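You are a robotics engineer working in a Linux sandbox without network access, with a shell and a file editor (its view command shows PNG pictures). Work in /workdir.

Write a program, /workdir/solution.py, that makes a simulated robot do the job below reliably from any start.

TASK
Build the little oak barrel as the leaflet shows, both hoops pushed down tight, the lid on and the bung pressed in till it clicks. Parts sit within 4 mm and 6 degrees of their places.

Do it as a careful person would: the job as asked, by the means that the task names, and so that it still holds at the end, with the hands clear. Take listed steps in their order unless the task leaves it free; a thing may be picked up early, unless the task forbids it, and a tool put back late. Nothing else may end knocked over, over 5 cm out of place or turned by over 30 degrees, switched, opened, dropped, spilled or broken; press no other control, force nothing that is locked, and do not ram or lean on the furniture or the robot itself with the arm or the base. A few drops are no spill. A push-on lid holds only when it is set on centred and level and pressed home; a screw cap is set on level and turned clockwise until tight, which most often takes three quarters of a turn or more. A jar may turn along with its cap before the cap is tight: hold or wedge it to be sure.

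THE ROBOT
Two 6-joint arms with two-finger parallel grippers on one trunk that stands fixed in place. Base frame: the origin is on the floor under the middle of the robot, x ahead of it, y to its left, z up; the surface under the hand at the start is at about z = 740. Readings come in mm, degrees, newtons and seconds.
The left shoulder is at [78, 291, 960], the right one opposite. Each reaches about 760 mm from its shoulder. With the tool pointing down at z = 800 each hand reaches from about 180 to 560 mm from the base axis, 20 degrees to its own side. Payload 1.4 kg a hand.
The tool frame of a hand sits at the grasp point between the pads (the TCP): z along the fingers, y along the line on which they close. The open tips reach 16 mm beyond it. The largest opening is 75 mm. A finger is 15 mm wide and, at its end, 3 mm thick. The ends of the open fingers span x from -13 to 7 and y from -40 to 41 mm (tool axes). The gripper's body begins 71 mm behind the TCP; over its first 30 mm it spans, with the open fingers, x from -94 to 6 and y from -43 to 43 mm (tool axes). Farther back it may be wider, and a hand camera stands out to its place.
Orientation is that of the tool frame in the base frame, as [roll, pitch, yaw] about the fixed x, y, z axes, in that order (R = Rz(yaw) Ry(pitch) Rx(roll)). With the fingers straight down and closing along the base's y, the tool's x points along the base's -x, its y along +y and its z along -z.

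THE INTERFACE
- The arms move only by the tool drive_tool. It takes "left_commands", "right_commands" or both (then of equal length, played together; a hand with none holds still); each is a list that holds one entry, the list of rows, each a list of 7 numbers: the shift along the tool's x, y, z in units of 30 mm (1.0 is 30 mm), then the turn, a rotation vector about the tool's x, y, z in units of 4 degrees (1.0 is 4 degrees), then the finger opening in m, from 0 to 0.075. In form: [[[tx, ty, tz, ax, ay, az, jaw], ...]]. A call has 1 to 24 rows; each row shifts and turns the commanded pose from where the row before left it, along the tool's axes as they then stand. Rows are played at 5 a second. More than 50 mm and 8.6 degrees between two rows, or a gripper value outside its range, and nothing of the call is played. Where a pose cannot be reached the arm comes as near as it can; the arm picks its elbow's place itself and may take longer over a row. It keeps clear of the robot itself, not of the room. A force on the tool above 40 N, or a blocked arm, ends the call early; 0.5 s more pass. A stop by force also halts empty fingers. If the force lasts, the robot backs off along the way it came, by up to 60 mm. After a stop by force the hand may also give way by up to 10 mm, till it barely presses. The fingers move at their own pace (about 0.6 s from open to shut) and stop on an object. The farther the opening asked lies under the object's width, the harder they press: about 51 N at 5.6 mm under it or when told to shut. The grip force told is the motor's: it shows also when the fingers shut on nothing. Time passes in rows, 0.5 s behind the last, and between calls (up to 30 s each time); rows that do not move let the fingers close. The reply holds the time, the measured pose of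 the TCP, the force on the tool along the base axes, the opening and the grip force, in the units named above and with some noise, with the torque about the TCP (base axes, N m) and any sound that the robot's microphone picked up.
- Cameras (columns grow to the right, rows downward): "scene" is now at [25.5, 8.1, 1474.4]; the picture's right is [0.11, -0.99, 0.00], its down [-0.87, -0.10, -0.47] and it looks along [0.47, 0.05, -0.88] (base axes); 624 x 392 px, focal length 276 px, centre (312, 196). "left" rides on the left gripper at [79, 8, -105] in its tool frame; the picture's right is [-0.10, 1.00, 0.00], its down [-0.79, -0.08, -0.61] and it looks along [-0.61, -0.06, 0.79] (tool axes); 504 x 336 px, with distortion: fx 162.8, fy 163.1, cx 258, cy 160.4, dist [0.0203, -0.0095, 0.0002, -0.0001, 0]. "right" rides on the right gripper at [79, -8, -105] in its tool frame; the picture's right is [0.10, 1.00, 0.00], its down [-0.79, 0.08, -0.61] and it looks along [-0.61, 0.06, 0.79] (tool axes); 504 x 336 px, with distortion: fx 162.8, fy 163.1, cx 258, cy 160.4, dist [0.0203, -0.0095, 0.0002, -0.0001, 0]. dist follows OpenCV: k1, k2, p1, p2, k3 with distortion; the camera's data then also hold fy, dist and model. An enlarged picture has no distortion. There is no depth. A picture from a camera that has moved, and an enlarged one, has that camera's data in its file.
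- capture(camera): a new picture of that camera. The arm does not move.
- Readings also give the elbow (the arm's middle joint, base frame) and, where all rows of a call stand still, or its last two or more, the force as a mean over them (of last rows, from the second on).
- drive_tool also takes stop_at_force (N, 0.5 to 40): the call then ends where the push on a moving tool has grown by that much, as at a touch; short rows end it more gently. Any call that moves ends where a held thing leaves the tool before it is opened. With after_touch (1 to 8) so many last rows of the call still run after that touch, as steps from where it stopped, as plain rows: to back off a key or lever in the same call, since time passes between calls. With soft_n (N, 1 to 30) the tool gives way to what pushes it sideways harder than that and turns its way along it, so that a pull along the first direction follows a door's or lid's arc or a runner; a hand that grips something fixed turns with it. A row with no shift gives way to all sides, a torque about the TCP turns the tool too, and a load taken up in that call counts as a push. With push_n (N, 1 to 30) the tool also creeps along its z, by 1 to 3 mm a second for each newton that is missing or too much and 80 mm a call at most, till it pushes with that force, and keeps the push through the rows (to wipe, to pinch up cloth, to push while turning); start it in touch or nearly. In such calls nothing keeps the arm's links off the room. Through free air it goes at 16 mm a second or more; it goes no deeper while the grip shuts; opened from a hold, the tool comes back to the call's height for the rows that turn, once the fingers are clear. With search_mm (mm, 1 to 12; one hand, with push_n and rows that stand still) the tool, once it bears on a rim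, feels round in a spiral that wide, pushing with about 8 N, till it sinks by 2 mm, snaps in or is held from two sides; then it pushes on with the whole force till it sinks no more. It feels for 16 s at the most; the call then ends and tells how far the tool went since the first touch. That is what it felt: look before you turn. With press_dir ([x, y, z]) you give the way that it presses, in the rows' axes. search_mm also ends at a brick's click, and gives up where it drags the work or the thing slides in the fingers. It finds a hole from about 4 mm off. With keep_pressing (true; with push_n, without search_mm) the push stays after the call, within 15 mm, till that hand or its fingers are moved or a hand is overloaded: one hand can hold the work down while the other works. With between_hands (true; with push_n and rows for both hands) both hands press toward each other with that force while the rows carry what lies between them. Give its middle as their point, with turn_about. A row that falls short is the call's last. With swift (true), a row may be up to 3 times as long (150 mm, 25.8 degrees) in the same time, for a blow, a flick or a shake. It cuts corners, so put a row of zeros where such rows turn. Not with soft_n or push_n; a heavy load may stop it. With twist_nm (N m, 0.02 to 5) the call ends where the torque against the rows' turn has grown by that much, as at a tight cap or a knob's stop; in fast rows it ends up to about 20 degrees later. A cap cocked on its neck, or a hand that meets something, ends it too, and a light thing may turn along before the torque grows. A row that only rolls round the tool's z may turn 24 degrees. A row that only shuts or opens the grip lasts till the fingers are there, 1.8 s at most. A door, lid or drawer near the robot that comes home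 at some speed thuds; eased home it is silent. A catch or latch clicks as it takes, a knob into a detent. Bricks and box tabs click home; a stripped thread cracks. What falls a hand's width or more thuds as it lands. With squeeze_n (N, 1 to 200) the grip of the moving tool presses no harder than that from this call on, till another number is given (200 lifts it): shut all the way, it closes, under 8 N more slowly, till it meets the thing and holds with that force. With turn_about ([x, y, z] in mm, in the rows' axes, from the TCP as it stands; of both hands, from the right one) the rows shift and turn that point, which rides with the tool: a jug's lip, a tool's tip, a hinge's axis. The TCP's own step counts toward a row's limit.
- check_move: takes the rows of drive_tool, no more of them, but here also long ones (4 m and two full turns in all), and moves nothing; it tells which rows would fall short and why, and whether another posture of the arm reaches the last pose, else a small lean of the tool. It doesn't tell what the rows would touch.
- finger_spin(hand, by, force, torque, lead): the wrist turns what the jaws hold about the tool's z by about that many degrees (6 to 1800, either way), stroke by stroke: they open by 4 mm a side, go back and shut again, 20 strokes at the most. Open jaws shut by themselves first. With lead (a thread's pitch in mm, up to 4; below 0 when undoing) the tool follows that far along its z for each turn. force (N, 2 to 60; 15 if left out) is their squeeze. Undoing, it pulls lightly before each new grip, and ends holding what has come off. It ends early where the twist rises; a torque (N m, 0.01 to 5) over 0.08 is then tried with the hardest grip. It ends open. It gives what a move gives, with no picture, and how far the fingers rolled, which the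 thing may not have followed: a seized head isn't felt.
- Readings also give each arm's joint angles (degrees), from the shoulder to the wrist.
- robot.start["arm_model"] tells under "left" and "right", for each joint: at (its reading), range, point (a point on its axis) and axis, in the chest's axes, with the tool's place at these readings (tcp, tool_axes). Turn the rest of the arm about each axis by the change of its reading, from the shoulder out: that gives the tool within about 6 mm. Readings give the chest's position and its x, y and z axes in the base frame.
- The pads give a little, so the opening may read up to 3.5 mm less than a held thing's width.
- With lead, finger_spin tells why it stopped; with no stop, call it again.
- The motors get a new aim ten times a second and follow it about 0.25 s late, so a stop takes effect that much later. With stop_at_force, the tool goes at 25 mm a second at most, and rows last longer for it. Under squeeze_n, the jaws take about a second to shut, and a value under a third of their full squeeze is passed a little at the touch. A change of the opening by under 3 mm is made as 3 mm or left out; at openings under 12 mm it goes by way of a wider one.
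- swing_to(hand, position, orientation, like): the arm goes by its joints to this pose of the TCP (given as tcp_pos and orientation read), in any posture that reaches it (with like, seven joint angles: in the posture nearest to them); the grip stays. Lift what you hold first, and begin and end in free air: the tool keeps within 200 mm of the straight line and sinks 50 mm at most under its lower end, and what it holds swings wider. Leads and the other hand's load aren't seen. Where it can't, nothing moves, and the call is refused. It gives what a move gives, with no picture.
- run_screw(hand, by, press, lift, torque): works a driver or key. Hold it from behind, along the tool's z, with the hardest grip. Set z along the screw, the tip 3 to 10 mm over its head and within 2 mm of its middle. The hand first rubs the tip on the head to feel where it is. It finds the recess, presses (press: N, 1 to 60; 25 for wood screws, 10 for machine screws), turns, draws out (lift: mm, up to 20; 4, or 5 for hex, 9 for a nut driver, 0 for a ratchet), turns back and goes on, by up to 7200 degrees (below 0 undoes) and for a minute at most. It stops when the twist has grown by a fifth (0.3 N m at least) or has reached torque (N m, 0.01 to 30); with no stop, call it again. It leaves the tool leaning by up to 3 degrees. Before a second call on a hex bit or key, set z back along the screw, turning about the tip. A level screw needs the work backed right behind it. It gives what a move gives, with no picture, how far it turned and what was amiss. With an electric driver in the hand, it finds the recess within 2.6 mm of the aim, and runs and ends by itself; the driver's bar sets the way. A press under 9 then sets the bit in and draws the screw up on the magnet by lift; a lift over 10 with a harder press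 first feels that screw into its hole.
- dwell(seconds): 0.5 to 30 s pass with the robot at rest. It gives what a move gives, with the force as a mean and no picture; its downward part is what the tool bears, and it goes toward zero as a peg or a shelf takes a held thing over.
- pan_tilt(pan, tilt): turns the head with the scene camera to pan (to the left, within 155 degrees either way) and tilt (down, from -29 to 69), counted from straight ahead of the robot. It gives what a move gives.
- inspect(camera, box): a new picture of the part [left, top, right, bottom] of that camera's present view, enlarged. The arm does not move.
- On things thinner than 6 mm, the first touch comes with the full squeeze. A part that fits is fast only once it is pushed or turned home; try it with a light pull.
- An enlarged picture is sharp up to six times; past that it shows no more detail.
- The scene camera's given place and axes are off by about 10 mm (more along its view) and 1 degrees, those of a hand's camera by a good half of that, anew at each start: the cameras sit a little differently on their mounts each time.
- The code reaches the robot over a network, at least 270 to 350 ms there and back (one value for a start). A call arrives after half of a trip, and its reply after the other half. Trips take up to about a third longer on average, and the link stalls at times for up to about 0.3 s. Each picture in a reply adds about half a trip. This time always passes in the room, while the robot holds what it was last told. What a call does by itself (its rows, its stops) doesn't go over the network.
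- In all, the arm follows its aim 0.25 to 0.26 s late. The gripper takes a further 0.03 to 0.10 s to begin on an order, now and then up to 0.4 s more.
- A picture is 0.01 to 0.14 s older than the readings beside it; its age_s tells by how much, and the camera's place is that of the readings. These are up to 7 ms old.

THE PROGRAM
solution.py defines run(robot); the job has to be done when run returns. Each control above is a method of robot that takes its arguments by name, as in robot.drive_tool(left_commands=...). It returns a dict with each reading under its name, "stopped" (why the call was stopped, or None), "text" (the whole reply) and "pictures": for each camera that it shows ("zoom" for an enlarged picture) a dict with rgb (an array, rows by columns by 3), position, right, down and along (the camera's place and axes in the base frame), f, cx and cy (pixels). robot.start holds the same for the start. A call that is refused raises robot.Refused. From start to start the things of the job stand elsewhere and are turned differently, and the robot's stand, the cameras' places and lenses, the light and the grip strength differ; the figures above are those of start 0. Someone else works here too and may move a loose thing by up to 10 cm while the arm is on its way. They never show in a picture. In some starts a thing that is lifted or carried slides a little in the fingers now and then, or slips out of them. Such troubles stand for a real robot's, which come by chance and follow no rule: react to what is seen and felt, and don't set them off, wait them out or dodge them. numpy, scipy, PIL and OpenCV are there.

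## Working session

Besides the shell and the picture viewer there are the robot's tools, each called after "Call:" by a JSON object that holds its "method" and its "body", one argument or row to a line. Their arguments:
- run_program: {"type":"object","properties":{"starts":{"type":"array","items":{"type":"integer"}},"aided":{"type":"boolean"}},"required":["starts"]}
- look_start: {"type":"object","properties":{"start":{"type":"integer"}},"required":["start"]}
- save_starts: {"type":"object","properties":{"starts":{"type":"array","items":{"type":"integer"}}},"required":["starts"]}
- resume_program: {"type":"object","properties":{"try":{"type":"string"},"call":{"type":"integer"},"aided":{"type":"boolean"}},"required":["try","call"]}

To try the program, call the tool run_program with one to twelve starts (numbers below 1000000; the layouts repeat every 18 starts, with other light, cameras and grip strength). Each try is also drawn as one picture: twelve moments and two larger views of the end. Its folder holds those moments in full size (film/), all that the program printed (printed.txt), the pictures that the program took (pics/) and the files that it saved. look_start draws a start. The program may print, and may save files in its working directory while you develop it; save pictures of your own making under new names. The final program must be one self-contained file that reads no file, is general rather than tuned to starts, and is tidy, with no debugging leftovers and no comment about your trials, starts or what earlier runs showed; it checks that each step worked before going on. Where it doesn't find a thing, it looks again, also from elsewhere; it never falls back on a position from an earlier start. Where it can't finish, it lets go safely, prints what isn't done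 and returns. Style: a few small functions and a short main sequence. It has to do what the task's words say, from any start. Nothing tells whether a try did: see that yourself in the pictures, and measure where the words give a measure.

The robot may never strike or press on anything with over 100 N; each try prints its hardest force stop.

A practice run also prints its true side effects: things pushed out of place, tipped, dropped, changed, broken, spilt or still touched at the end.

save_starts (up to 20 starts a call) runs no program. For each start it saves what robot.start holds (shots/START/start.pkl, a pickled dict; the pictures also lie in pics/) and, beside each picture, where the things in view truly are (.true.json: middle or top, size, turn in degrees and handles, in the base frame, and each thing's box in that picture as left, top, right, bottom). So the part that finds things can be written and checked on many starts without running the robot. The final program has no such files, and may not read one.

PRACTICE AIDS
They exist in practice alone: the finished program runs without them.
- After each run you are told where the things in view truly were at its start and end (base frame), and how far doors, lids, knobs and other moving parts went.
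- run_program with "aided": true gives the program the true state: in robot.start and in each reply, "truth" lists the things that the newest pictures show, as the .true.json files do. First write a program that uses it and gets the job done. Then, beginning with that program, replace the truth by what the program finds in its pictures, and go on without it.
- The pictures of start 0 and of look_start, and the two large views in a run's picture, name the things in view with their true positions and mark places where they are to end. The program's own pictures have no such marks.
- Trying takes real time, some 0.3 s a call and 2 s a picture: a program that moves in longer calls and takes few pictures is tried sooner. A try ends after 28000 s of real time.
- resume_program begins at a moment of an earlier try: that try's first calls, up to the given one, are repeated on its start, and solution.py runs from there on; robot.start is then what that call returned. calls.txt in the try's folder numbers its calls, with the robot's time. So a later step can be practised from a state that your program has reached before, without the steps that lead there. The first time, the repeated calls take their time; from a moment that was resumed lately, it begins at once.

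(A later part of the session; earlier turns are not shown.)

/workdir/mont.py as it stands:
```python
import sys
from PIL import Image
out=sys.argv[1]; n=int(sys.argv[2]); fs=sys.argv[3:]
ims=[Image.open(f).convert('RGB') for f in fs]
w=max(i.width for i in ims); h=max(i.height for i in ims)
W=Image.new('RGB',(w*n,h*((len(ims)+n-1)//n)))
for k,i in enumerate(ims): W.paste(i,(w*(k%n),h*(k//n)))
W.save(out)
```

```bash
cd /workdir; mkdir -p dev; cat > dev/kin0.py <<'E'
import numpy as np, pickle
from scipy.spatial.transform import Rotation as Rot
from scipy.optimize import least_squares
def rx(a): return Rot.from_euler('x',a,degrees=True).as_matrix()
def ry(a): return Rot.from_euler('y',a,degrees=True).as_matrix()
def rz(a): return Rot.from_euler('z',a,degrees=True).as_matrix()
def fk(side,q,p):
    s=side
    R=rz(-s*q[0]); P=np.array([60,300*s,960.])+R@[20,0,0]
    R=R@ry(q[1]); P=P+R@[0,0,p[0]]
    R=R@ry(q[2]); P=P+R@[-p[1],0,p[2]]
    R=R@ry(q[3]); P=P+R@[0,0,p[3]]
    R=R@rx(-s*(q[4]-90)); R=R@rz(-s*q[5]); P=P+R@[p[4],p[6],p[5]]
    return R,P
D=[]
for i in range(18):
    d=pickle.load(open(f'shots/{i}/start.pkl','rb'))
    for h,s in(('left',1),('right',-1)):
        q=np.delete(d[h+'_joint angles'],2)
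        m=d['arm_model'][h]
        D.append((s,np.delete(m['at'],2),np.array(m['tool_axes']).T,np.array(m['tcp'])+[0,0,960],Rot.from_euler('xyz',d[h+'_orientation'],degrees=True).as_matrix(),np.array(d[h+'_tcp_pos'])))
def res(p): return np.concatenate([fk(s,q,p)[1]-P for s,q,R,P,_,_ in D])
o=least_squares(res,[264,60,245,74.4,44.4,166,0]); print(o.x,np.abs(o.fun).max())
print(max(np.degrees(Rot.from_matrix(fk(s,q,o.x)[0].T@R2).magnitude()) for s,q,R,P,R2,P2 in D))
print(max(np.abs(fk(s,q,o.x)[1]-P2).max() for s,q,R,P,R2,P2 in D))
for i in range(18):
    d=pickle.load(open(f'shots/{i}/start.pkl','rb'))
    o=[]
    for h in('left','right'):
        R=Rot.from_euler('xyz',d[h+'_orientation'],degrees=True).as_matrix(); P=np.array(d[h+'_tcp_pos']); c=d['pictures'][h]
        o.append((np.round(R.T@(c['position']-P),1),np.round(R.T@c['along'],3),c['f'],c['cx'],c['cy']))
    c=d['pictures']['scene']
    print(i,o[0],o[1][0],o[1][2:],c['f'],c['position'],c['rgb'].shape,c.get('dist'))
print(d['pictures']['left']['dist'])
E
python3 dev/kin0.py | sed 's/array//g'
```

```text
[ 2.64001690e+02  6.00351075e+01  2.45003046e+02  7.24696196e+01
  4.40015356e+01  1.67869260e+02 -9.18906875e-03] 0.07736374741182317
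0.08535586704832471
0.4087268811834974
0 (([  78.8,    8. , -105.7]), ([-0.61, -0.06,  0.79]), 162.8, 258.0, 160.4) [  78.8   -8.5 -105.9] (162.8, 258.0, 160.4) 276.0 [  25.5    8.1 1474.4] (392, 624, 3) None
1 (([  78.9,    8.2, -105.7]), ([-0.608, -0.06 ,  0.792]), 162.8, 258.0, 160.4) [  78.2   -7.6 -105.7] (162.8, 258.0, 160.4) 268.6 [  24.    -2.6 1472.8] (392, 624, 3) None
2 (([  79.1,    7.7, -106.1]), ([-0.609, -0.059,  0.791]), 162.8, 258.0, 160.4) [  78.6   -8.8 -105.8] (162.8, 258.0, 160.4) 250.9 [  33.8  -12.5 1483.3] (392, 624, 3) None
3 (([  78.8,    7.6, -105.8]), ([-0.609, -0.059,  0.791]), 162.8, 258.0, 160.4) [  79.1   -8.7 -105.6] (162.8, 258.0, 160.4) 279.4 [  21.2    6.4 1470.7] (392, 624, 3) None
4 (([  79.4,    7.9, -105.3]), ([-0.609, -0.062,  0.791]), 162.8, 258.0, 160.4) [  79.8   -8.3 -105.7] (162.8, 258.0, 160.4) 237.3 [  21.   -15.7 1471.8] (392, 624, 3) None
5 (([  78.9,    7.9, -105.7]), ([-0.61, -0.06,  0.79]), 162.8, 258.0, 160.4) [  79.3   -8.5 -105.6] (162.8, 258.0, 160.4) 240.9 [  33.7  -11.3 1483. ] (392, 624, 3) None
6 (([  79.1,    8. , -105.2]), ([-0.608, -0.057,  0.792]), 162.8, 258.0, 160.4) [  78.2   -8.3 -105.5] (162.8, 258.0, 160.4) 241.4 [2.190e+01 1.300e+00 1.471e+03] (392, 624, 3) None
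7 (([  79.2,    7.9, -105.4]), ([-0.607, -0.061,  0.792]), 162.8, 258.0, 160.4) [  78.6   -8.2 -105.4] (162.8, 258.0, 160.4) 321.2 [  20.5    9.5 1470.4] (392, 624, 3) None
8 (([  79.3,    7.7, -105.6]), ([-0.608, -0.061,  0.792]), 162.8, 258.0, 160.4) [  79.4   -7.5 -105.1] (162.8, 258.0, 160.4) 287.7 [  24.     4.8 1472.9] (392, 624, 3) None
9 (([  78.9,    7.7, -105.7]), ([-0.61, -0.06,  0.79]), 162.8, 258.0, 160.4) [  78.6   -8.5 -106. ] (162.8, 258.0, 160.4) 243.9 [  20.2    1.9 1469.7] (392, 624, 3) None
10 (([  79.4,    7.6, -105.4]), ([-0.61, -0.06,  0.79]), 162.8, 258.0, 160.4) [  79.5   -6.6 -105.2] (162.8, 258.0, 160.4) 304.5 [  18.4   20.4 1470.8] (392, 624, 3) None
11 (([  79.1,    8.2, -105.3]), ([-0.609, -0.06 ,  0.791]), 162.8, 258.0, 160.4) [  78.3   -8.  -105.7] (162.8, 258.0, 160.4) 267.6 [  22.7   -2.4 1471.7] (392, 624, 3) None
12 (([  78.9,    7.7, -105.4]), ([-0.609, -0.059,  0.791]), 162.8, 258.0, 160.4) [  76.3   -8.2 -102.4] (162.8, 258.0, 160.4) 317.2 [  20.3    5.7 1469.9] (392, 624, 3) None
13 (([  79.7,    7.5, -105.7]), ([-0.609, -0.058,  0.791]), 162.8, 258.0, 160.4) [  80.2   -6.9 -105.8] (162.8, 258.0, 160.4) 280.6 [  21.9    9.3 1471.5] (392, 624, 3) None
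14 (([  78.9,    8. , -105.4]), ([-0.609, -0.059,  0.791]), 162.8, 258.0, 160.4) [  78.5   -7.7 -105.6] (162.8, 258.0, 160.4) 306.0 [  19.4   -4.7 1469.1] (392, 624, 3) None
15 (([  79.5,    7.6, -105.7]), ([-0.61 , -0.062,  0.79 ]), 162.8, 258.0, 160.4) [  80.2   -6.8 -105.8] (162.8, 258.0, 160.4) 256.7 [  26.8   -4.5 1475.4] (392, 624, 3) None
16 (([  79.1,    7.4, -105.6]), ([-0.609, -0.058,  0.791]), 162.8, 258.0, 160.4) [  80.1   -8.1 -105.7] (162.8, 258.0, 160.4) 275.2 [  18.    11.7 1468.8] (392, 624, 3) None
17 (([  79.1,    7.8, -105.5]), ([-0.61 , -0.058,  0.791]), 162.8, 258.0, 160.4) [  78.5   -7.6 -105.3] (162.8, 258.0, 160.4) 305.3 [  28.    -2.2 1476.3] (392, 624, 3) None
[ 0.0203 -0.0095  0.0002 -0.0001  0.    ]
```

```bash
cd /workdir; cat > dev/core.py <<'E'
import numpy as np
import cv2
from scipy.spatial.transform import Rotation as Rot

SIDE = {'left': 1, 'right': -1}
Q_LOW = np.array([-148, -88, 2, -88, 2, -118.])
Q_HIGH = np.array([173, 118, 175, 88, 178, 118.])
TABLE = 740.


def unit(v):
    v = np.asarray(v, float)
    return v / np.linalg.norm(v, axis=-1, keepdims=True)


def pose(R=np.eye(3), p=(0, 0, 0)):
    T = np.eye(4)
    T[:3, :3], T[:3, 3] = R, p
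    return T


def shift(x=0., y=0., z=0.):
    return pose(p=(x, y, z))


def turn(axis, degrees):
    c, s = np.cos(np.radians(degrees)), np.sin(np.radians(degrees))
    i, j = {'x': (1, 2), 'y': (2, 0), 'z': (0, 1)}[axis]
    T = np.eye(4)
    T[i, i], T[i, j], T[j, i], T[j, j] = c, -s, s, c
    return T


def inv(T):
    return pose(T[:3, :3].T, -T[:3, :3].T @ T[:3, 3])


def apply(T, points):
    return np.asarray(points, float) @ T[:3, :3].T + T[:3, 3]


def to_vec(T):
    """Shift in mm and rotation vector in degrees."""
    return np.r_[T[:3, 3], np.degrees(Rot.from_matrix(T[:3, :3]).as_rotvec())]


def from_vec(v):
    return pose(cv2.Rodrigues(np.radians(np.asarray(v[3:6], float)))[0], v[:3])


def links(hand, q):
    s = SIDE[hand]
    shoulder = shift(60, 300 * s, 960) @ turn('z', -s * q[0]) @ shift(20)
    elbow = shoulder @ turn('y', q[1]) @ shift(z=264)
    wrist = elbow @ turn('y', q[2]) @ shift(-60, 0, 245)
    palm = wrist @ turn('y', q[3]) @ shift(z=74) @ turn('x', s * (90 - q[4])) @ turn('z', -s * q[5])
    return shoulder, elbow, wrist, palm, palm @ shift(44, 0, 166.3)


def fk(hand, q):
    return links(hand, q)[-1]


def ik(hand, T):
    s = SIDE[hand]
    w = apply(T, (-44, 0, -166.3)) - (60, 300 * s, 960)
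    yaw = np.degrees(np.arctan2(w[1], w[0]))
    z = turn('z', -yaw)[:3, :3] @ T[:3, 2]
    pitch = np.arctan2(z[0], z[2]) % (2 * np.pi)
    r, h = np.hypot(w[0], w[1]) - 20 - 74 * np.sin(pitch), w[2] - 74 * np.cos(pitch)
    fore, d = np.hypot(60, 245), np.hypot(r, h)
    c = (d * d - 264 ** 2 - fore ** 2) / (2 * 264 * fore)
    if abs(c) > 1:
        return None
    bend = np.arccos(c)
    q2 = np.degrees(np.arctan2(r, h) - np.arctan2(fore * np.sin(bend), 264 + fore * np.cos(bend)))
    q3 = np.degrees(bend + np.arctan2(60, 245))
    q = np.array([-s * yaw, q2, q3, np.degrees(pitch) - q2 - q3, 90 + s * np.degrees(np.arcsin(z[1])), 0])
    x = fk(hand, q)[:3, :3].T @ T[:3, 0]
    q[5] = -s * np.degrees(np.arctan2(x[1], x[0]))
    return q


def margin(hand, T):
    q = ik(hand, T)
    if q is None:
        return -99.
    return min((q - Q_LOW).min(), (Q_HIGH - q).min(), q[2] - 25)
E
cat > dev/move0.py <<'E'

class Arm:
    def __init__(self, hand):
        self.hand, self.jaw = hand, 75.


class Rig:
    def __init__(self, robot):
        self.robot = robot
        self.jaw = {h: 75. for h in SIDE}
        self.note(robot.start)

    def note(self, r):
        self.last = r
        self.tool = {h: pose(Rot.from_euler('xyz', r[h + '_orientation'], degrees=True).as_matrix(), r[h + '_tcp_pos']) for h in SIDE}
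        self.q = {h: np.delete(r[h + '_joint angles'], 2) for h in SIDE}
        return r

    def rows(self, rows, **kw):
        n = max(len(v) for v in rows.values())
        rows = {h: list(v) + [[0] * 6 + [self.jaw[h] / 1000]] * (n - len(v)) for h, v in rows.items()}
        for i in range(0, n, 24):
            r = self.note(self.robot.drive_tool(**{h + '_commands': [[[float(a) for a in w] for w in v[i:i + 24]]] for h, v in rows.items()}, **kw))
            if r['stopped']:
                print('STOPPED', r['stopped'])
                break
        return r

    def follow(self, paths, settle=1, **kw):
        rows = {}
        for h, path in paths.items():
            T, rows[h] = self.tool[h], []
            for N in path:
                v = to_vec(inv(T) @ N)
                k = int(max(np.linalg.norm(v[:3]) / 48, np.linalg.norm(v[3:]) / 8.4)) + 1
                P = T
                for i in range(1, k + 1):
                    M = T @ from_vec(v * i / k)
                    rows[h].append([*(to_vec(inv(P) @ M) / [30, 30, 30, 4, 4, 4]), self.jaw[h] / 1000])
                    P = M
                T = N
            rows[h] += [[0] * 6 + [self.jaw[h] / 1000]] * settle
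        return self.rows(rows, **kw)

    def arc(self, h, q0, q1, mm=35, deg=7):
        fine = [fk(h, q0 + (q1 - q0) * t) for t in np.linspace(0, 1, 9)]
        d = np.array([to_vec(inv(a) @ b) for a, b in zip(fine, fine[1:])])
        n = int(8 * max(np.linalg.norm(d[:, :3], axis=1).max() / mm, np.linalg.norm(d[:, 3:], axis=1).max() / deg)) + 1
        return [fk(h, q0 + (q1 - q0) * t) for t in np.linspace(0, 1, n + 1)[1:]]

    def swing(self, **goals):
        paths = {}
        for h, Ts in goals.items():
            q0, paths[h] = self.q[h], []
            for T in (Ts if isinstance(Ts, list) else [Ts]):
                assert margin(h, T) > 0, (h, ik(h, T))
                q1 = ik(h, T)
                paths[h] += self.arc(h, q0, q1)
                q0 = q1
        return self.follow(paths)

    def line(self, h, T, mm=20, deg=5, **kw):
        A = self.tool[h]
        v = to_vec(inv(A) @ T)
        n = int(max(np.linalg.norm(v[:3]) / mm, np.linalg.norm(v[3:]) / deg)) + 1
        return self.follow({h: [A @ from_vec(v * (i + 1) / n) for i in range(n)]}, **kw)

    def grip(self, h, jaw, **kw):
        self.jaw[h] = jaw
        return self.rows({h: [[0] * 6 + [jaw / 1000]] * 3}, **kw)


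def down(x, y, z, yaw=0, pitch=0):
    return shift(x, y, z) @ turn('z', yaw) @ turn('y', 180 - pitch)


def cam_in_tool(h):
    s = SIDE[h]
    along = unit([-0.609, -0.0597 * s, 0.791]); right = unit([-0.0976 * s, 0.995, 0]); right = unit(right - along * (right @ along))
    return pose(np.c_[right, np.cross(along, right), along], (79, 8 * s, -105.5))


def zoom(rig, cam, point, k=6, T=None):
    """dev only"""
    C = (rig.tool[cam] if T is None else T) @ cam_in_tool(cam)
    p = apply(inv(C), point)
    u, v = 258 + 162.8 * p[0] / p[2], 160.4 + 162.8 * p[1] / p[2]
    w, h = 504 / k / 2, 336 / k / 2
    u, v = np.clip(u, w, 504 - w), np.clip(v, h, 336 - h)
    return rig.robot.inspect(camera=cam, box=[float(u - w), float(v - h), float(u + w), float(v + h)])['pictures']['zoom']


def save(name, pic, rig, **extra):
    import pickle
    pickle.dump(dict(pic=pic, tool=dict(rig.tool), q=dict(rig.q), last={k: v for k, v in rig.last.items() if k != 'pictures'}, **extra), open(name + '.pkl', 'wb'))
E
cat > dev/t1.py <<'E'
exec(open('dev/core.py').read())
rng=np.random.default_rng(0)
for h in SIDE:
    for i in range(200):
        q=rng.uniform([-60,-20,30,-60,10,-118],[80,90,160,88,170,118])
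        q2=ik(h,fk(h,q))
        if np.abs(q-q2).max()>1e-6: print(h,q.round(),q2.round())
E
python3 dev/t1.py | head
```

```text
left [ 29.  10.  35. -58. 140.  97.] [ 29.  10.  35. 302. 140.  97.]
left [ 73. -17.  39. -56. 117. -66.] [-107.  -13.   40.    7.   63.  114.]
left [ 24. -17.  74. -60.  87.  25.] [ 24. -17.  74. 300.  87.  25.]
left [-53.   9.  39. -54.  98. -75.] [-53.   9.  39. 306.  98. -75.]
```

```bash
cd /workdir; cat > dev/e1.py <<'E'

def look(rig, h, target, dist, pitch, yaw, name, ks=(3,), off=15):
    """camera at dist from target; the target is off degrees from the tool's z"""
    T = down(0, 0, 0, yaw, pitch)
    ray = T[:3, :3] @ np.array([-np.sin(np.radians(off)), 0, np.cos(np.radians(off))])
    T[:3, 3] = np.array(target) - ray * dist - T[:3, :3] @ cam_in_tool(h)[:3, 3]
    if margin(h, T) < 1:
        print('no', name, ik(h, T)); return
    if apply(T, (0, 0, 16))[2] < 790: print('low', name, T[:3, 3]); return
    rig.swing(**{h: T})
    for k in ks:
        save(f'{name}_{k}', zoom(rig, h, target, k), rig)


def run(robot):
    rig = Rig(robot)
    foot = (315, -60, 755)
    rig.swing(left=down(300, 380, 960))
    look(rig, 'right', foot, 200, 0, 0, 'foot_a', (2.5,), off=3)
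    look(rig, 'right', foot, 200, 15, 40, 'foot_b', (2.5,))
    look(rig, 'right', foot, 200, 40, 60, 'foot_c', (2.5,))
    look(rig, 'right', (538, -135, 755), 200, 20, 20, 'lid_a', (2.5,), off=3)
    look(rig, 'right', (538, -135, 755), 220, 75, 20, 'lid_b', (3,), off=3)
    look(rig, 'right', (617, -365, 755), 200, 75, -5, 'bung_b', (6,), off=3)
    look(rig, 'right', (617, -365, 755), 200, 35, -5, 'bung_a', (6,), off=3)
    rig.swing(right=down(300, -380, 960))
    look(rig, 'left', (534, 145, 748), 220, 75, -20, 'hoopL_b', (2.5,), off=3)
    look(rig, 'left', (541, 346, 748), 220, 75, 5, 'hoopS_b', (2.5,), off=3)
    look(rig, 'left', (541, 346, 748), 200, 20, 5, 'hoopS_a', (2.2,), off=3)
    look(rig, 'left', (327, 335, 755), 200, 0, 0, 'stave_a', (2,), off=10)
    look(rig, 'left', (327, 335, 755), 200, 0, 80, 'stave_b', (2.5,), off=10)
    save('end', robot.capture(camera='left')['pictures']['left'], rig)
E
cat dev/core.py dev/move0.py dev/e1.py > solution.py
```

```text
(no output)
```

Call:
{"method": "run_program", "body": {
  "starts": [4]
}}

```text
start 4: the program ran to its end; ended at 44 s after 27 calls; force stops 0; side effects: none; picture: runs/005_start4/film.png
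truly, at the start (base frame, mm): barrel foot middle [315.0, -60.0, 752.0], turned 85.0 degrees; oak stave middle [338.0, -186.0, 751.0], turned -159.0 degrees; oak stave middle [300.0, -300.0, 751.0], turned -148.0 degrees; oak stave middle [310.0, -375.0, 751.0], turned -177.0 degrees; oak stave middle [384.0, -485.0, 751.0], turned 165.0 degrees; oak stave middle [309.0, 51.0, 751.0], turned -148.0 degrees; oak stave middle [362.0, 138.0, 751.0], turned -148.0 degrees; oak stave middle [338.0, 224.0, 751.0], turned 126.0 degrees; oak stave middle [327.0, 335.0, 751.0], turned 147.0 degrees; large hoop middle [534.0, 145.0, 748.0], turned -170.0 degrees; small hoop middle [541.0, 346.0, 748.0], turned 26.0 degrees; barrel lid middle [538.0, -135.0, 755.0], turned -42.0 degrees; cork bung middle [617.0, -365.0, 755.0], turned -24.0 degrees
truly, at the end (base frame, mm): barrel foot middle [315.0, -60.0, 752.0], turned 85.0 degrees; oak stave middle [338.0, -186.0, 751.0], turned -159.0 degrees; oak stave middle [300.0, -300.0, 751.0], turned -148.0 degrees; oak stave middle [310.0, -375.0, 751.0], turned -177.0 degrees; oak stave middle [384.0, -485.0, 751.0], turned 165.0 degrees; oak stave middle [309.0, 51.0, 751.0], turned -148.0 degrees; oak stave middle [362.0, 138.0, 751.0], turned -148.0 degrees; oak stave middle [338.0, 224.0, 751.0], turned 126.0 degrees; oak stave middle [327.0, 335.0, 751.0], turned 147.0 degrees; large hoop middle [534.0, 145.0, 748.0], turned -170.0 degrees; small hoop middle [541.0, 346.0, 748.0], turned 26.0 degrees; barrel lid middle [538.0, -135.0, 755.0], turned -42.0 degrees; cork bung middle [617.0, -365.0, 755.0], turned -24.0 degrees
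```

```bash
cd /workdir; d=$(ls -d runs/* | tail -1); cat $d/printed.txt; ls $d; python3 mont.py pics/a.png 3 $(ls $d/pics/*zoom*.png)
```

```text
bung_a_6.pkl
bung_b_6.pkl
calls.txt
end.pkl
film
film.png
foot_a_2.5.pkl
foot_b_2.5.pkl
foot_c_2.5.pkl
hoopL_b_2.5.pkl
hoopS_a_2.2.pkl
hoopS_b_2.5.pkl
lid_a_2.5.pkl
lid_b_3.pkl
pics
printed.txt
solution.py
stave_a_2.pkl
stave_b_2.5.pkl
```

View /workdir/pics/a.png

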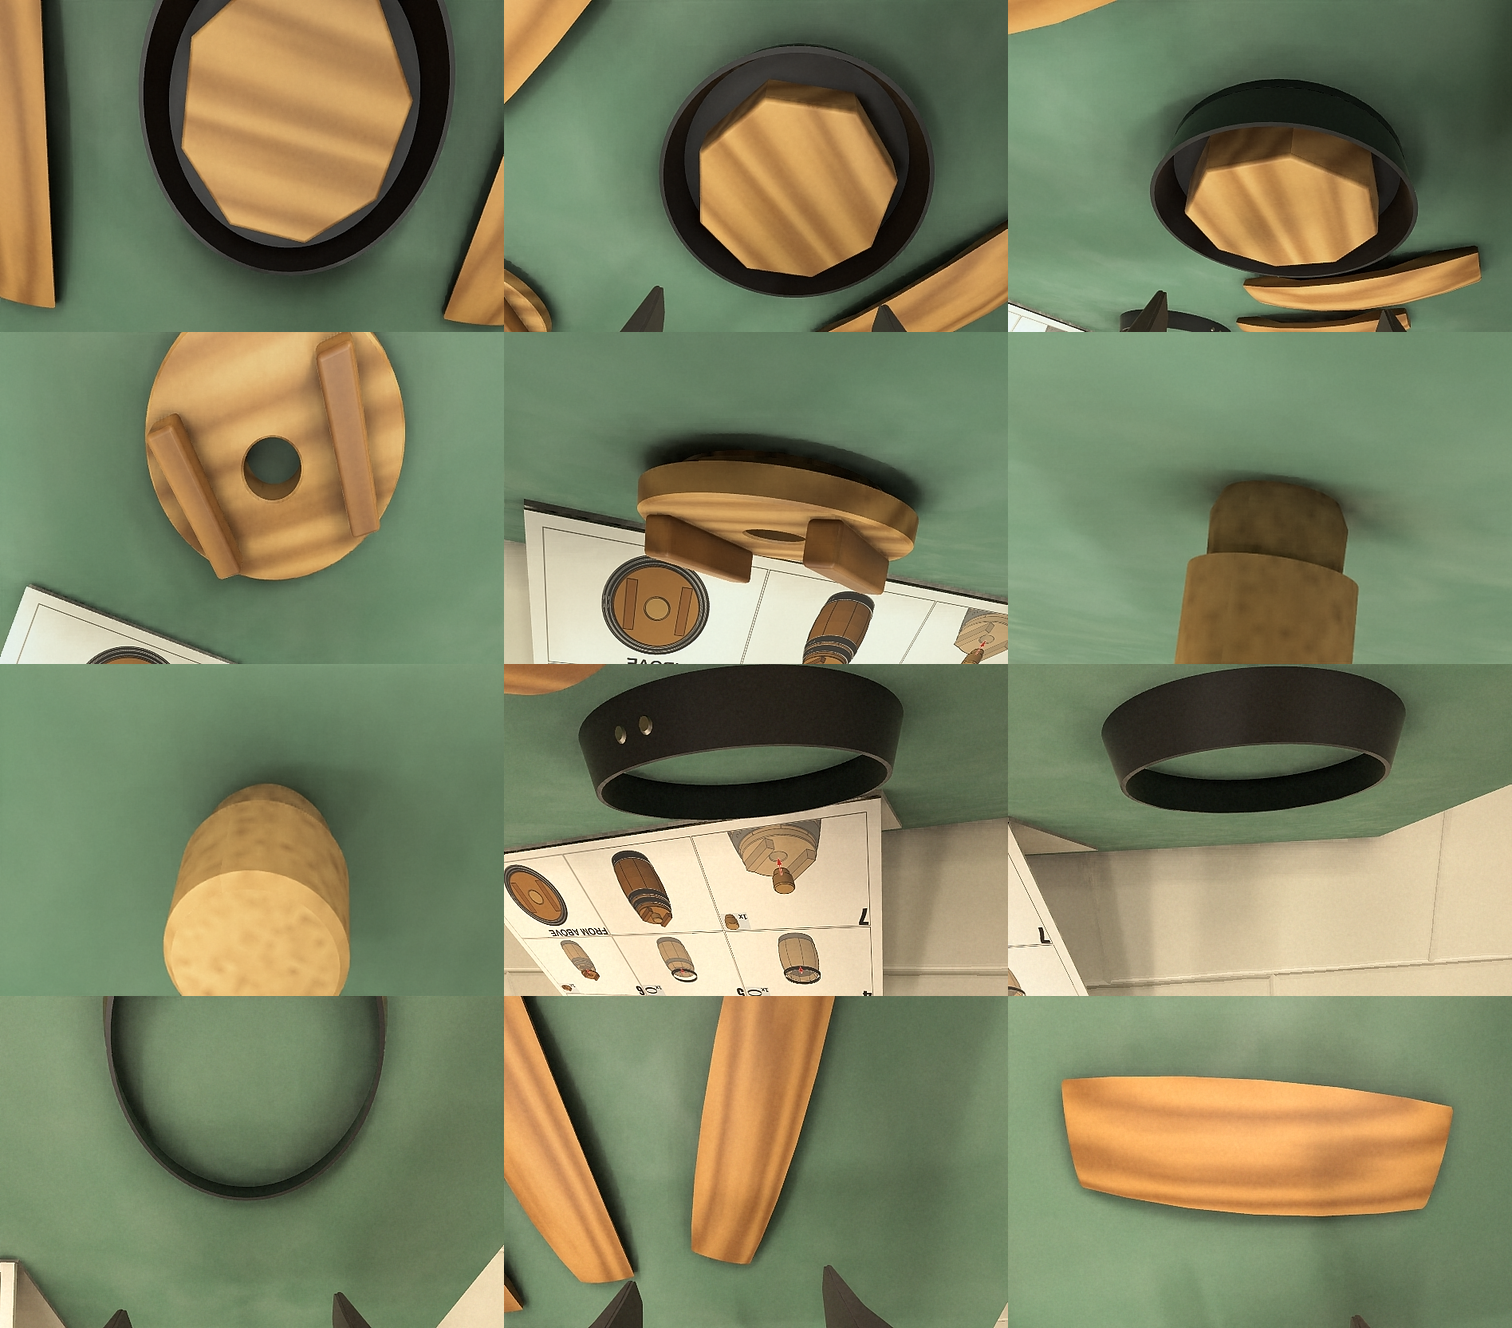

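```bash
cd /workdir; cat > dev/col.py <<'E'
import numpy as np,cv2,pickle,json
out=[]
for s in range(18):
    d=pickle.load(open(f'shots/{s}/start.pkl','rb'))
    H=np.zeros((200,200,3),np.uint8)+255
    for c in ('scene','left','right'):
        im=cv2.GaussianBlur(d['pictures'][c]['rgb'].astype(np.float32),(0,0),0.7)
        p=im.reshape(-1,3)+4
        a=np.log(p[:,0]/p[:,1]); b=np.log(p[:,1]/p[:,2])
        u=np.clip(100+a*100,0,199).astype(int); v=np.clip(150-b*100,0,199).astype(int)
        H[v,u]=im.reshape(-1,3)[:,::-1]
    H[150,:]=0;H[:,100]=0
    out.append(H)
cv2.imwrite('pics/a.png',np.vstack([np.hstack(out[i*6:i*6+6]) for i in range(3)]))
E
python3 dev/col.py
```

```text
(no output)
```

View /workdir/pics/a.png

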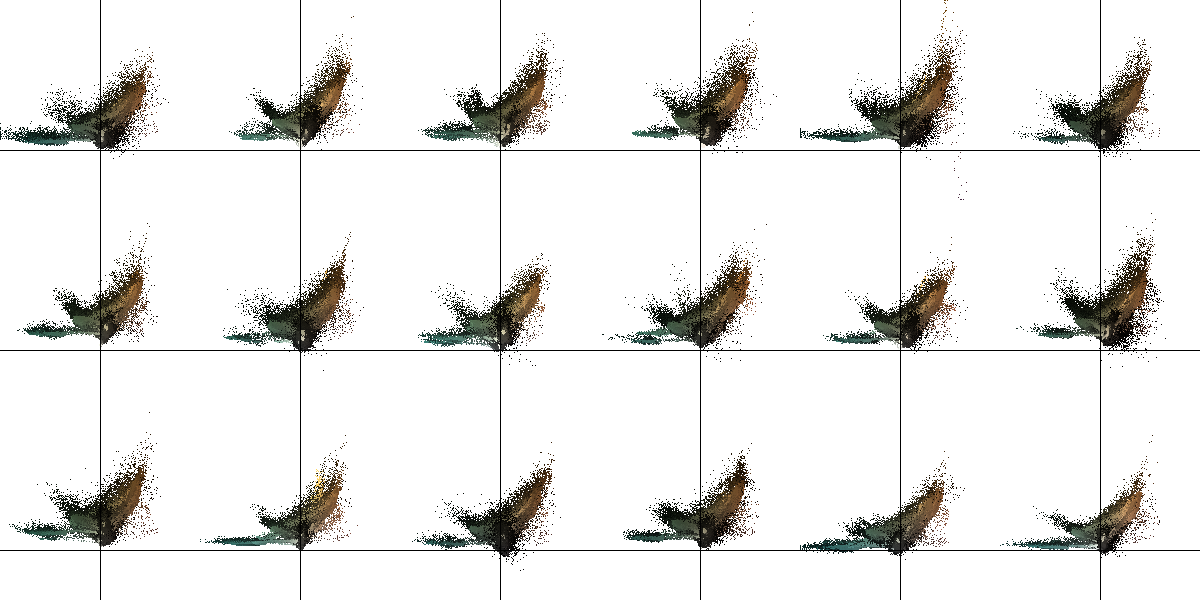

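```bash
cd /workdir; cat > dev/vis.py <<'E'

WOOD, IRON, HIDDEN = 1, 2, 3


class Mesh:
    """A surface lofted through rings of points, of one material."""

    def __init__(self, rings, material):
        V = np.asarray(rings, float)
        B, D = np.roll(V, -1, 1), np.roll(V, -1, 0)
        self.V, self.material = V, material
        self.quads = np.stack([V, B, np.roll(B, -1, 0), D], 2)
        self.middle = self.quads.mean(2)
        self.normal = np.cross(self.quads[:, :, 2] - V, D - B)
        self.normal *= np.sign((self.normal * self.middle).sum())

    def outline(self, eye):
        """Ends of the edges that lie between a face turned to the eye and one turned away."""
        front = (self.normal * (eye - self.middle)).sum(2) > 0
        a, b = front != np.roll(front, 1, 0), front != np.roll(front, 1, 1)
        return front, np.r_[self.quads[a][:, [0, 1]], self.quads[b][:, [0, 3]]]


def lathe(profile, material, n=48, sides=None):
    a = np.arange(n) * 2 * np.pi / n
    k = 1 if sides is None else 1 / np.cos((a + np.pi / sides) % (2 * np.pi / sides) - np.pi / sides)
    return Mesh([np.c_[r * k * np.cos(a), r * k * np.sin(a), np.full(n, z)] for r, z in profile], material)


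def block(low, high, material):
    (x0, y0, z0), (x1, y1, z1) = low, high
    ring = np.array([(x0, y0), (x1, y0), (x1, y1), (x0, y1)], float)
    mid = np.tile(ring.mean(0), (4, 1))
    return Mesh([np.c_[r, np.full(4, z)] for r, z in ((mid, z0), (ring, z0), (ring, z1), (mid, z1))], material)


class View:
    """A picture, with its redness (wood above 0, the mat below, iron near 0)."""

    def __init__(self, pic):
        self.f, self.centre = pic['f'], np.array([pic['cx'], pic['cy']]) - .5
        self.rgb = pic['rgb']
        rgb = cv2.GaussianBlur(pic['rgb'].astype(np.float32), (0, 0), .7)
        self.size = rgb.shape[:2]
        tone = np.log((rgb[..., 0] + 10) / (rgb[..., 1] + 10))
        mat = tone[tone < -.07]
        cast = np.clip(np.median(mat) + .2, -.08, .08) if mat.size > tone.size / 30 else 0
        self.tone = (tone - cast).astype(np.float32)
        self.red = (rgb[..., 0] * np.exp(-cast) - rgb[..., 1]).astype(np.float32)
        self.light = rgb.mean(2)

    def project(self, P):
        return self.f * P[..., :2] / np.maximum(P[..., 2:], 1) + self.centre


def sample(image, uv, border=cv2.BORDER_REPLICATE, kind=cv2.INTER_LINEAR):
    uv = uv.astype(np.float32).reshape(len(uv), -1, 2)
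    return cv2.remap(image, uv[..., 0], uv[..., 1], kind, borderMode=border)


def render(view, things):
    """Label picture of [(mesh, pose in the camera's frame)]: 0 or a mesh's number from 1 on."""
    polygons, depth, label = [], [], []
    for k, (mesh, T) in enumerate(things):
        front, _ = mesh.outline(inv(T)[:3, 3])
        Q = apply(T, mesh.quads[front])
        Q = Q[Q[..., 2].min(1) > 20]
        polygons += list(np.round(view.project(Q) * 16).astype(np.int32))
        depth += list(np.linalg.norm(Q.mean(1), axis=1))
        label += [k + 1] * len(Q)
    image = np.zeros(view.size, np.uint8)
    for i in np.argsort(depth)[::-1]:
        cv2.fillConvexPoly(image, polygons[i], label[i], shift=4)
    return image


def edges(view, things, count):
    """Points on the visible outline of the first meshes: their mesh, place on it, outward normal and sign of the step in redness."""
    image = render(view, things)
    material = np.array([0] + [m.material for m, _ in things])
    found = []
    for k, (mesh, T) in enumerate(things[:count]):
        E = mesh.outline(inv(T)[:3, 3])[1]
        length = np.linalg.norm(E[:, 1] - E[:, 0], axis=1)
        n = np.round(length / 2.5).astype(int) + (length > 0.5) * (length < 1.25)
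        i = np.repeat(np.arange(len(E)), n)
        if not len(i):
            continue
        t = np.concatenate([(np.arange(m) + .5) / m for m in n if m])[:, None]
        P = E[i, 0] * (1 - t) + E[i, 1] * t
        uv, ends = view.project(apply(T, P)), view.project(apply(T, E[i]))
        normal = unit((ends[:, 1] - ends[:, 0])[:, ::-1] * [1, -1] + 1e-9)
        a, b = sample(image, uv[:, None] + normal[:, None] * [[-2.5], [2.5]], kind=cv2.INTER_NEAREST).T
        normal[b == k + 1] *= -1
        beyond = material[np.where(a == k + 1, b, a)]
        ok = ((a == k + 1) != (b == k + 1)) & (beyond != mesh.material) & (beyond != HIDDEN)
        ok &= (uv > 4).all(1) & (uv < np.array(view.size[::-1]) - 5).all(1)
        found.append(np.c_[np.full(len(P), k), P, uv, normal, np.full(len(P), mesh.material), beyond][ok])
    return np.concatenate(found) if found else np.zeros((0, 10))


def match(view, E, reach):
    """How far along its normal each outline point lies from the picture's edge (nan where there is none)."""
    t = np.arange(-int(reach) - 3, int(reach) + 4)
    uv = E[:, None, 4:6] + E[:, None, 6:8] * t[:, None]
    across = E[:, None, 6:8][..., ::-1] * [1, -1]
    tone, red = (sum(sample(m, uv + across * s) for s in (-1.5, 0, 1.5)) / 3 for m in (view.tone, view.red))
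    wood, to_wood = (E[:, 8:9] == WOOD), (E[:, 9:10] == WOOD)
    inside, outside = tone[:, :-6], tone[:, 6:]
    fits = np.where(wood, (inside > .17) & (outside < .17), np.where(to_wood, (inside < .17) & (outside > .17), (inside > -.14) & (inside < .2) & (outside < -.1)))
    step = (red[:, :-2] - red[:, 2:]) * np.where(to_wood, -1, 1)
    score = np.maximum(step[:, 2:-2], 0) ** .5 * fits * (step[:, 2:-2] >= np.maximum(step[:, 1:-3], step[:, 3:-1])) * (step[:, 2:-2] > 1.5)
    best = np.argmax(score * np.exp(-.7 * (t[3:-3] / reach) ** 2), 1)
    i = np.arange(len(E))
    a, b, c = (step[i, best + d] for d in (1, 2, 3))
    return np.where(score[i, best] > 0, t[best + 3] + (a - c) / (2 * np.minimum(a - 2 * b + c, -1e-6)), np.nan)
E
cat > dev/shape.py <<'E'
import pickle,glob,sys
exec(open('dev/core.py').read()); exec(open('dev/move0.py').read()); exec(open('dev/vis.py').read())
from scipy.optimize import least_squares
def load(f): return pickle.load(open(f,'rb'))
def campose(p): return pose(np.c_[p['right'],p['down'],p['along']],p['position'])
def draw(view,E,d=None,k=2):
    im=cv2.resize(view.rgb[...,::-1].copy(),None,fx=k,fy=k,interpolation=cv2.INTER_CUBIC)
    for i,e in enumerate(E):
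        u=(e[4:6]+.5)*k-.5
        ok=d is None or np.isfinite(d[i])
        cv2.circle(im,tuple(np.round(u*8).astype(int)),8,(255,255,0) if ok else (0,0,255),-1,shift=3)
        if d is not None and ok and abs(d[i])>1: cv2.line(im,tuple(np.round(u).astype(int)),tuple(np.round(u+e[6:8]*d[i]*k).astype(int)),(255,0,255),1)
    return im
def fit_shape(build,p0,sig,views,Ts,reaches=(50,30,15,8,5,3,3,3),show=None,free_from=3):
    """views: View list; Ts: object->camera. Optimise poses and shape."""
    p=np.array(p0,float); Ts=list(Ts); n=len(p)
    for it,reach in enumerate(reaches):
        ms=build(p); data=[]
        for v,T in zip(views,Ts):
            E=edges(v,[(m,T) for m in ms],len(ms)); d=match(v,E,reach); ok=np.isfinite(d)
            # sensitivity to the shape by nearest mesh edge
            E=E[ok]; d=d[ok]; S=np.zeros((len(E),3,n))
            for j in range(n):
                q=p.copy(); q[j]+=.05; m2=build(q)
                for k,(a,b) in enumerate(zip(ms,m2)):
                    s=E[:,0]==k
                    if not s.any(): continue
                    A=np.r_[a.quads[:,:,[0,1]].reshape(-1,2,3),a.quads[:,:,[0,3]].reshape(-1,2,3)]; B=np.r_[b.quads[:,:,[0,1]].reshape(-1,2,3),b.quads[:,:,[0,3]].reshape(-1,2,3)]
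                    D=A[:,1]-A[:,0]; t=np.clip(((E[s,None,1:4]-A[:,0])*D).sum(2)/np.maximum((D*D).sum(1),1e-9),0,1)
                    i=np.linalg.norm(A[:,0]+t[...,None]*D-E[s,None,1:4],axis=2).argmin(1); t=t[np.arange(s.sum()),i][:,None]
                    S[s,:,j]=((B-A)[i,0]*(1-t)+(B-A)[i,1]*t)/.05
            data.append((E,d,S))
        def res(x):
            out=[(p+x[:n]-p0)/np.array(sig)/(1 if it>=free_from else .01)]
            for i,(v,T,(E,d,S)) in enumerate(zip(views,Ts,data)):
                w=x[n+6*i:n+6*i+6]
                uv=v.project(apply(T@from_vec(w),E[:,1:4]+S@x[:n]))
                r=((uv-E[:,4:6])*E[:,6:8]).sum(1)-d
                s=max(reach/8,.5)
                out+= [np.sign(r)*np.sqrt(np.log1p((r/s)**2)), w/(3 if reach>10 else 10)]
            return np.concatenate(out)
        x=least_squares(res,np.zeros(n+6*len(views)),max_nfev=30).x
        p=p+x[:n]; Ts=[T@from_vec(x[n+6*i:n+6*i+6]) for i,T in enumerate(Ts)]
    ms=build(p); ims=[]
    for v,T in zip(views,Ts):
        E=edges(v,[(m,T) for m in ms],len(ms)); d=match(v,E,4); ims.append(draw(v,E,d)); print('  pts',len(d),'ok',np.isfinite(d).sum(),'rms',np.sqrt(np.nanmean(d**2)).round(2),'med',np.nanmedian(np.abs(d)).round(2))
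    if show:
        h=max(i.shape[0] for i in ims); w=max(i.shape[1] for i in ims)
        ims=[cv2.copyMakeBorder(i,0,h-i.shape[0],0,w-i.shape[1],0) for i in ims]
        if len(ims)%2: ims.append(ims[0]*0)
        cv2.imwrite(show,np.vstack([np.hstack(ims[i:i+2]) for i in range(0,len(ims),2)]))
    return p,Ts
def png(path):
    import json
    p=json.load(open(path[:-3]+'json')); p['rgb']=cv2.imread(path)[...,::-1].copy(); return p
E
cat > dev/s1.py <<'E'
exec(open('dev/shape.py').read())
np.set_printoptions(precision=2,suppress=True)
def foot(p):
    r1,r0,h,w,a1,a0,hb,zf=p
    return [lathe([(0,0),(r0,0),(r1,h),(r1-w,h),(r0-w+.8,zf),(0,zf)],IRON),lathe([(0,zf),(a0,zf),(a1,hb),(0,hb)],WOOD,48,8)]
pics=[load(f'runs/005_start4/foot_{k}_2.5.pkl')['pic'] for k in 'abc']+[png('runs/003_start4/pics/009_zoom.png')]
T0=shift(315,-60,740)@turn('z',85)
p,Ts=fit_shape(foot,[60,55,25,1.6,41,41,20,4],[.05,5,1,.5,5,5,5,3],[View(p) for p in pics],[inv(campose(p))@T0 for p in pics],show='pics/a.png',reaches=(60,50,30,15,8,8,5,3,3,3))
print(p)
for pic,T in zip(pics,Ts): print(to_vec(inv(T0)@campose(pic)@T))
E
python3 dev/s1.py
```

```text
  pts 176 ok 176 rms 0.1 med 0.06
  pts 274 ok 253 rms 0.17 med 0.08
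  pts 286 ok 173 rms 0.47 med 0.1
  pts 274 ok 267 rms 0.52 med 0.14
[60.   53.89 25.36  1.36 41.68 42.2  25.8   7.96]
[16.87  1.16  0.85 -0.54 -3.6  -2.04]
[19.7   7.7   4.23  0.47 -3.97 -1.19]
[15.48  7.44 12.29  0.53 -3.64 -0.24]
[-2.63 -5.39 -0.73 -0.28 -0.6  -0.04]
```

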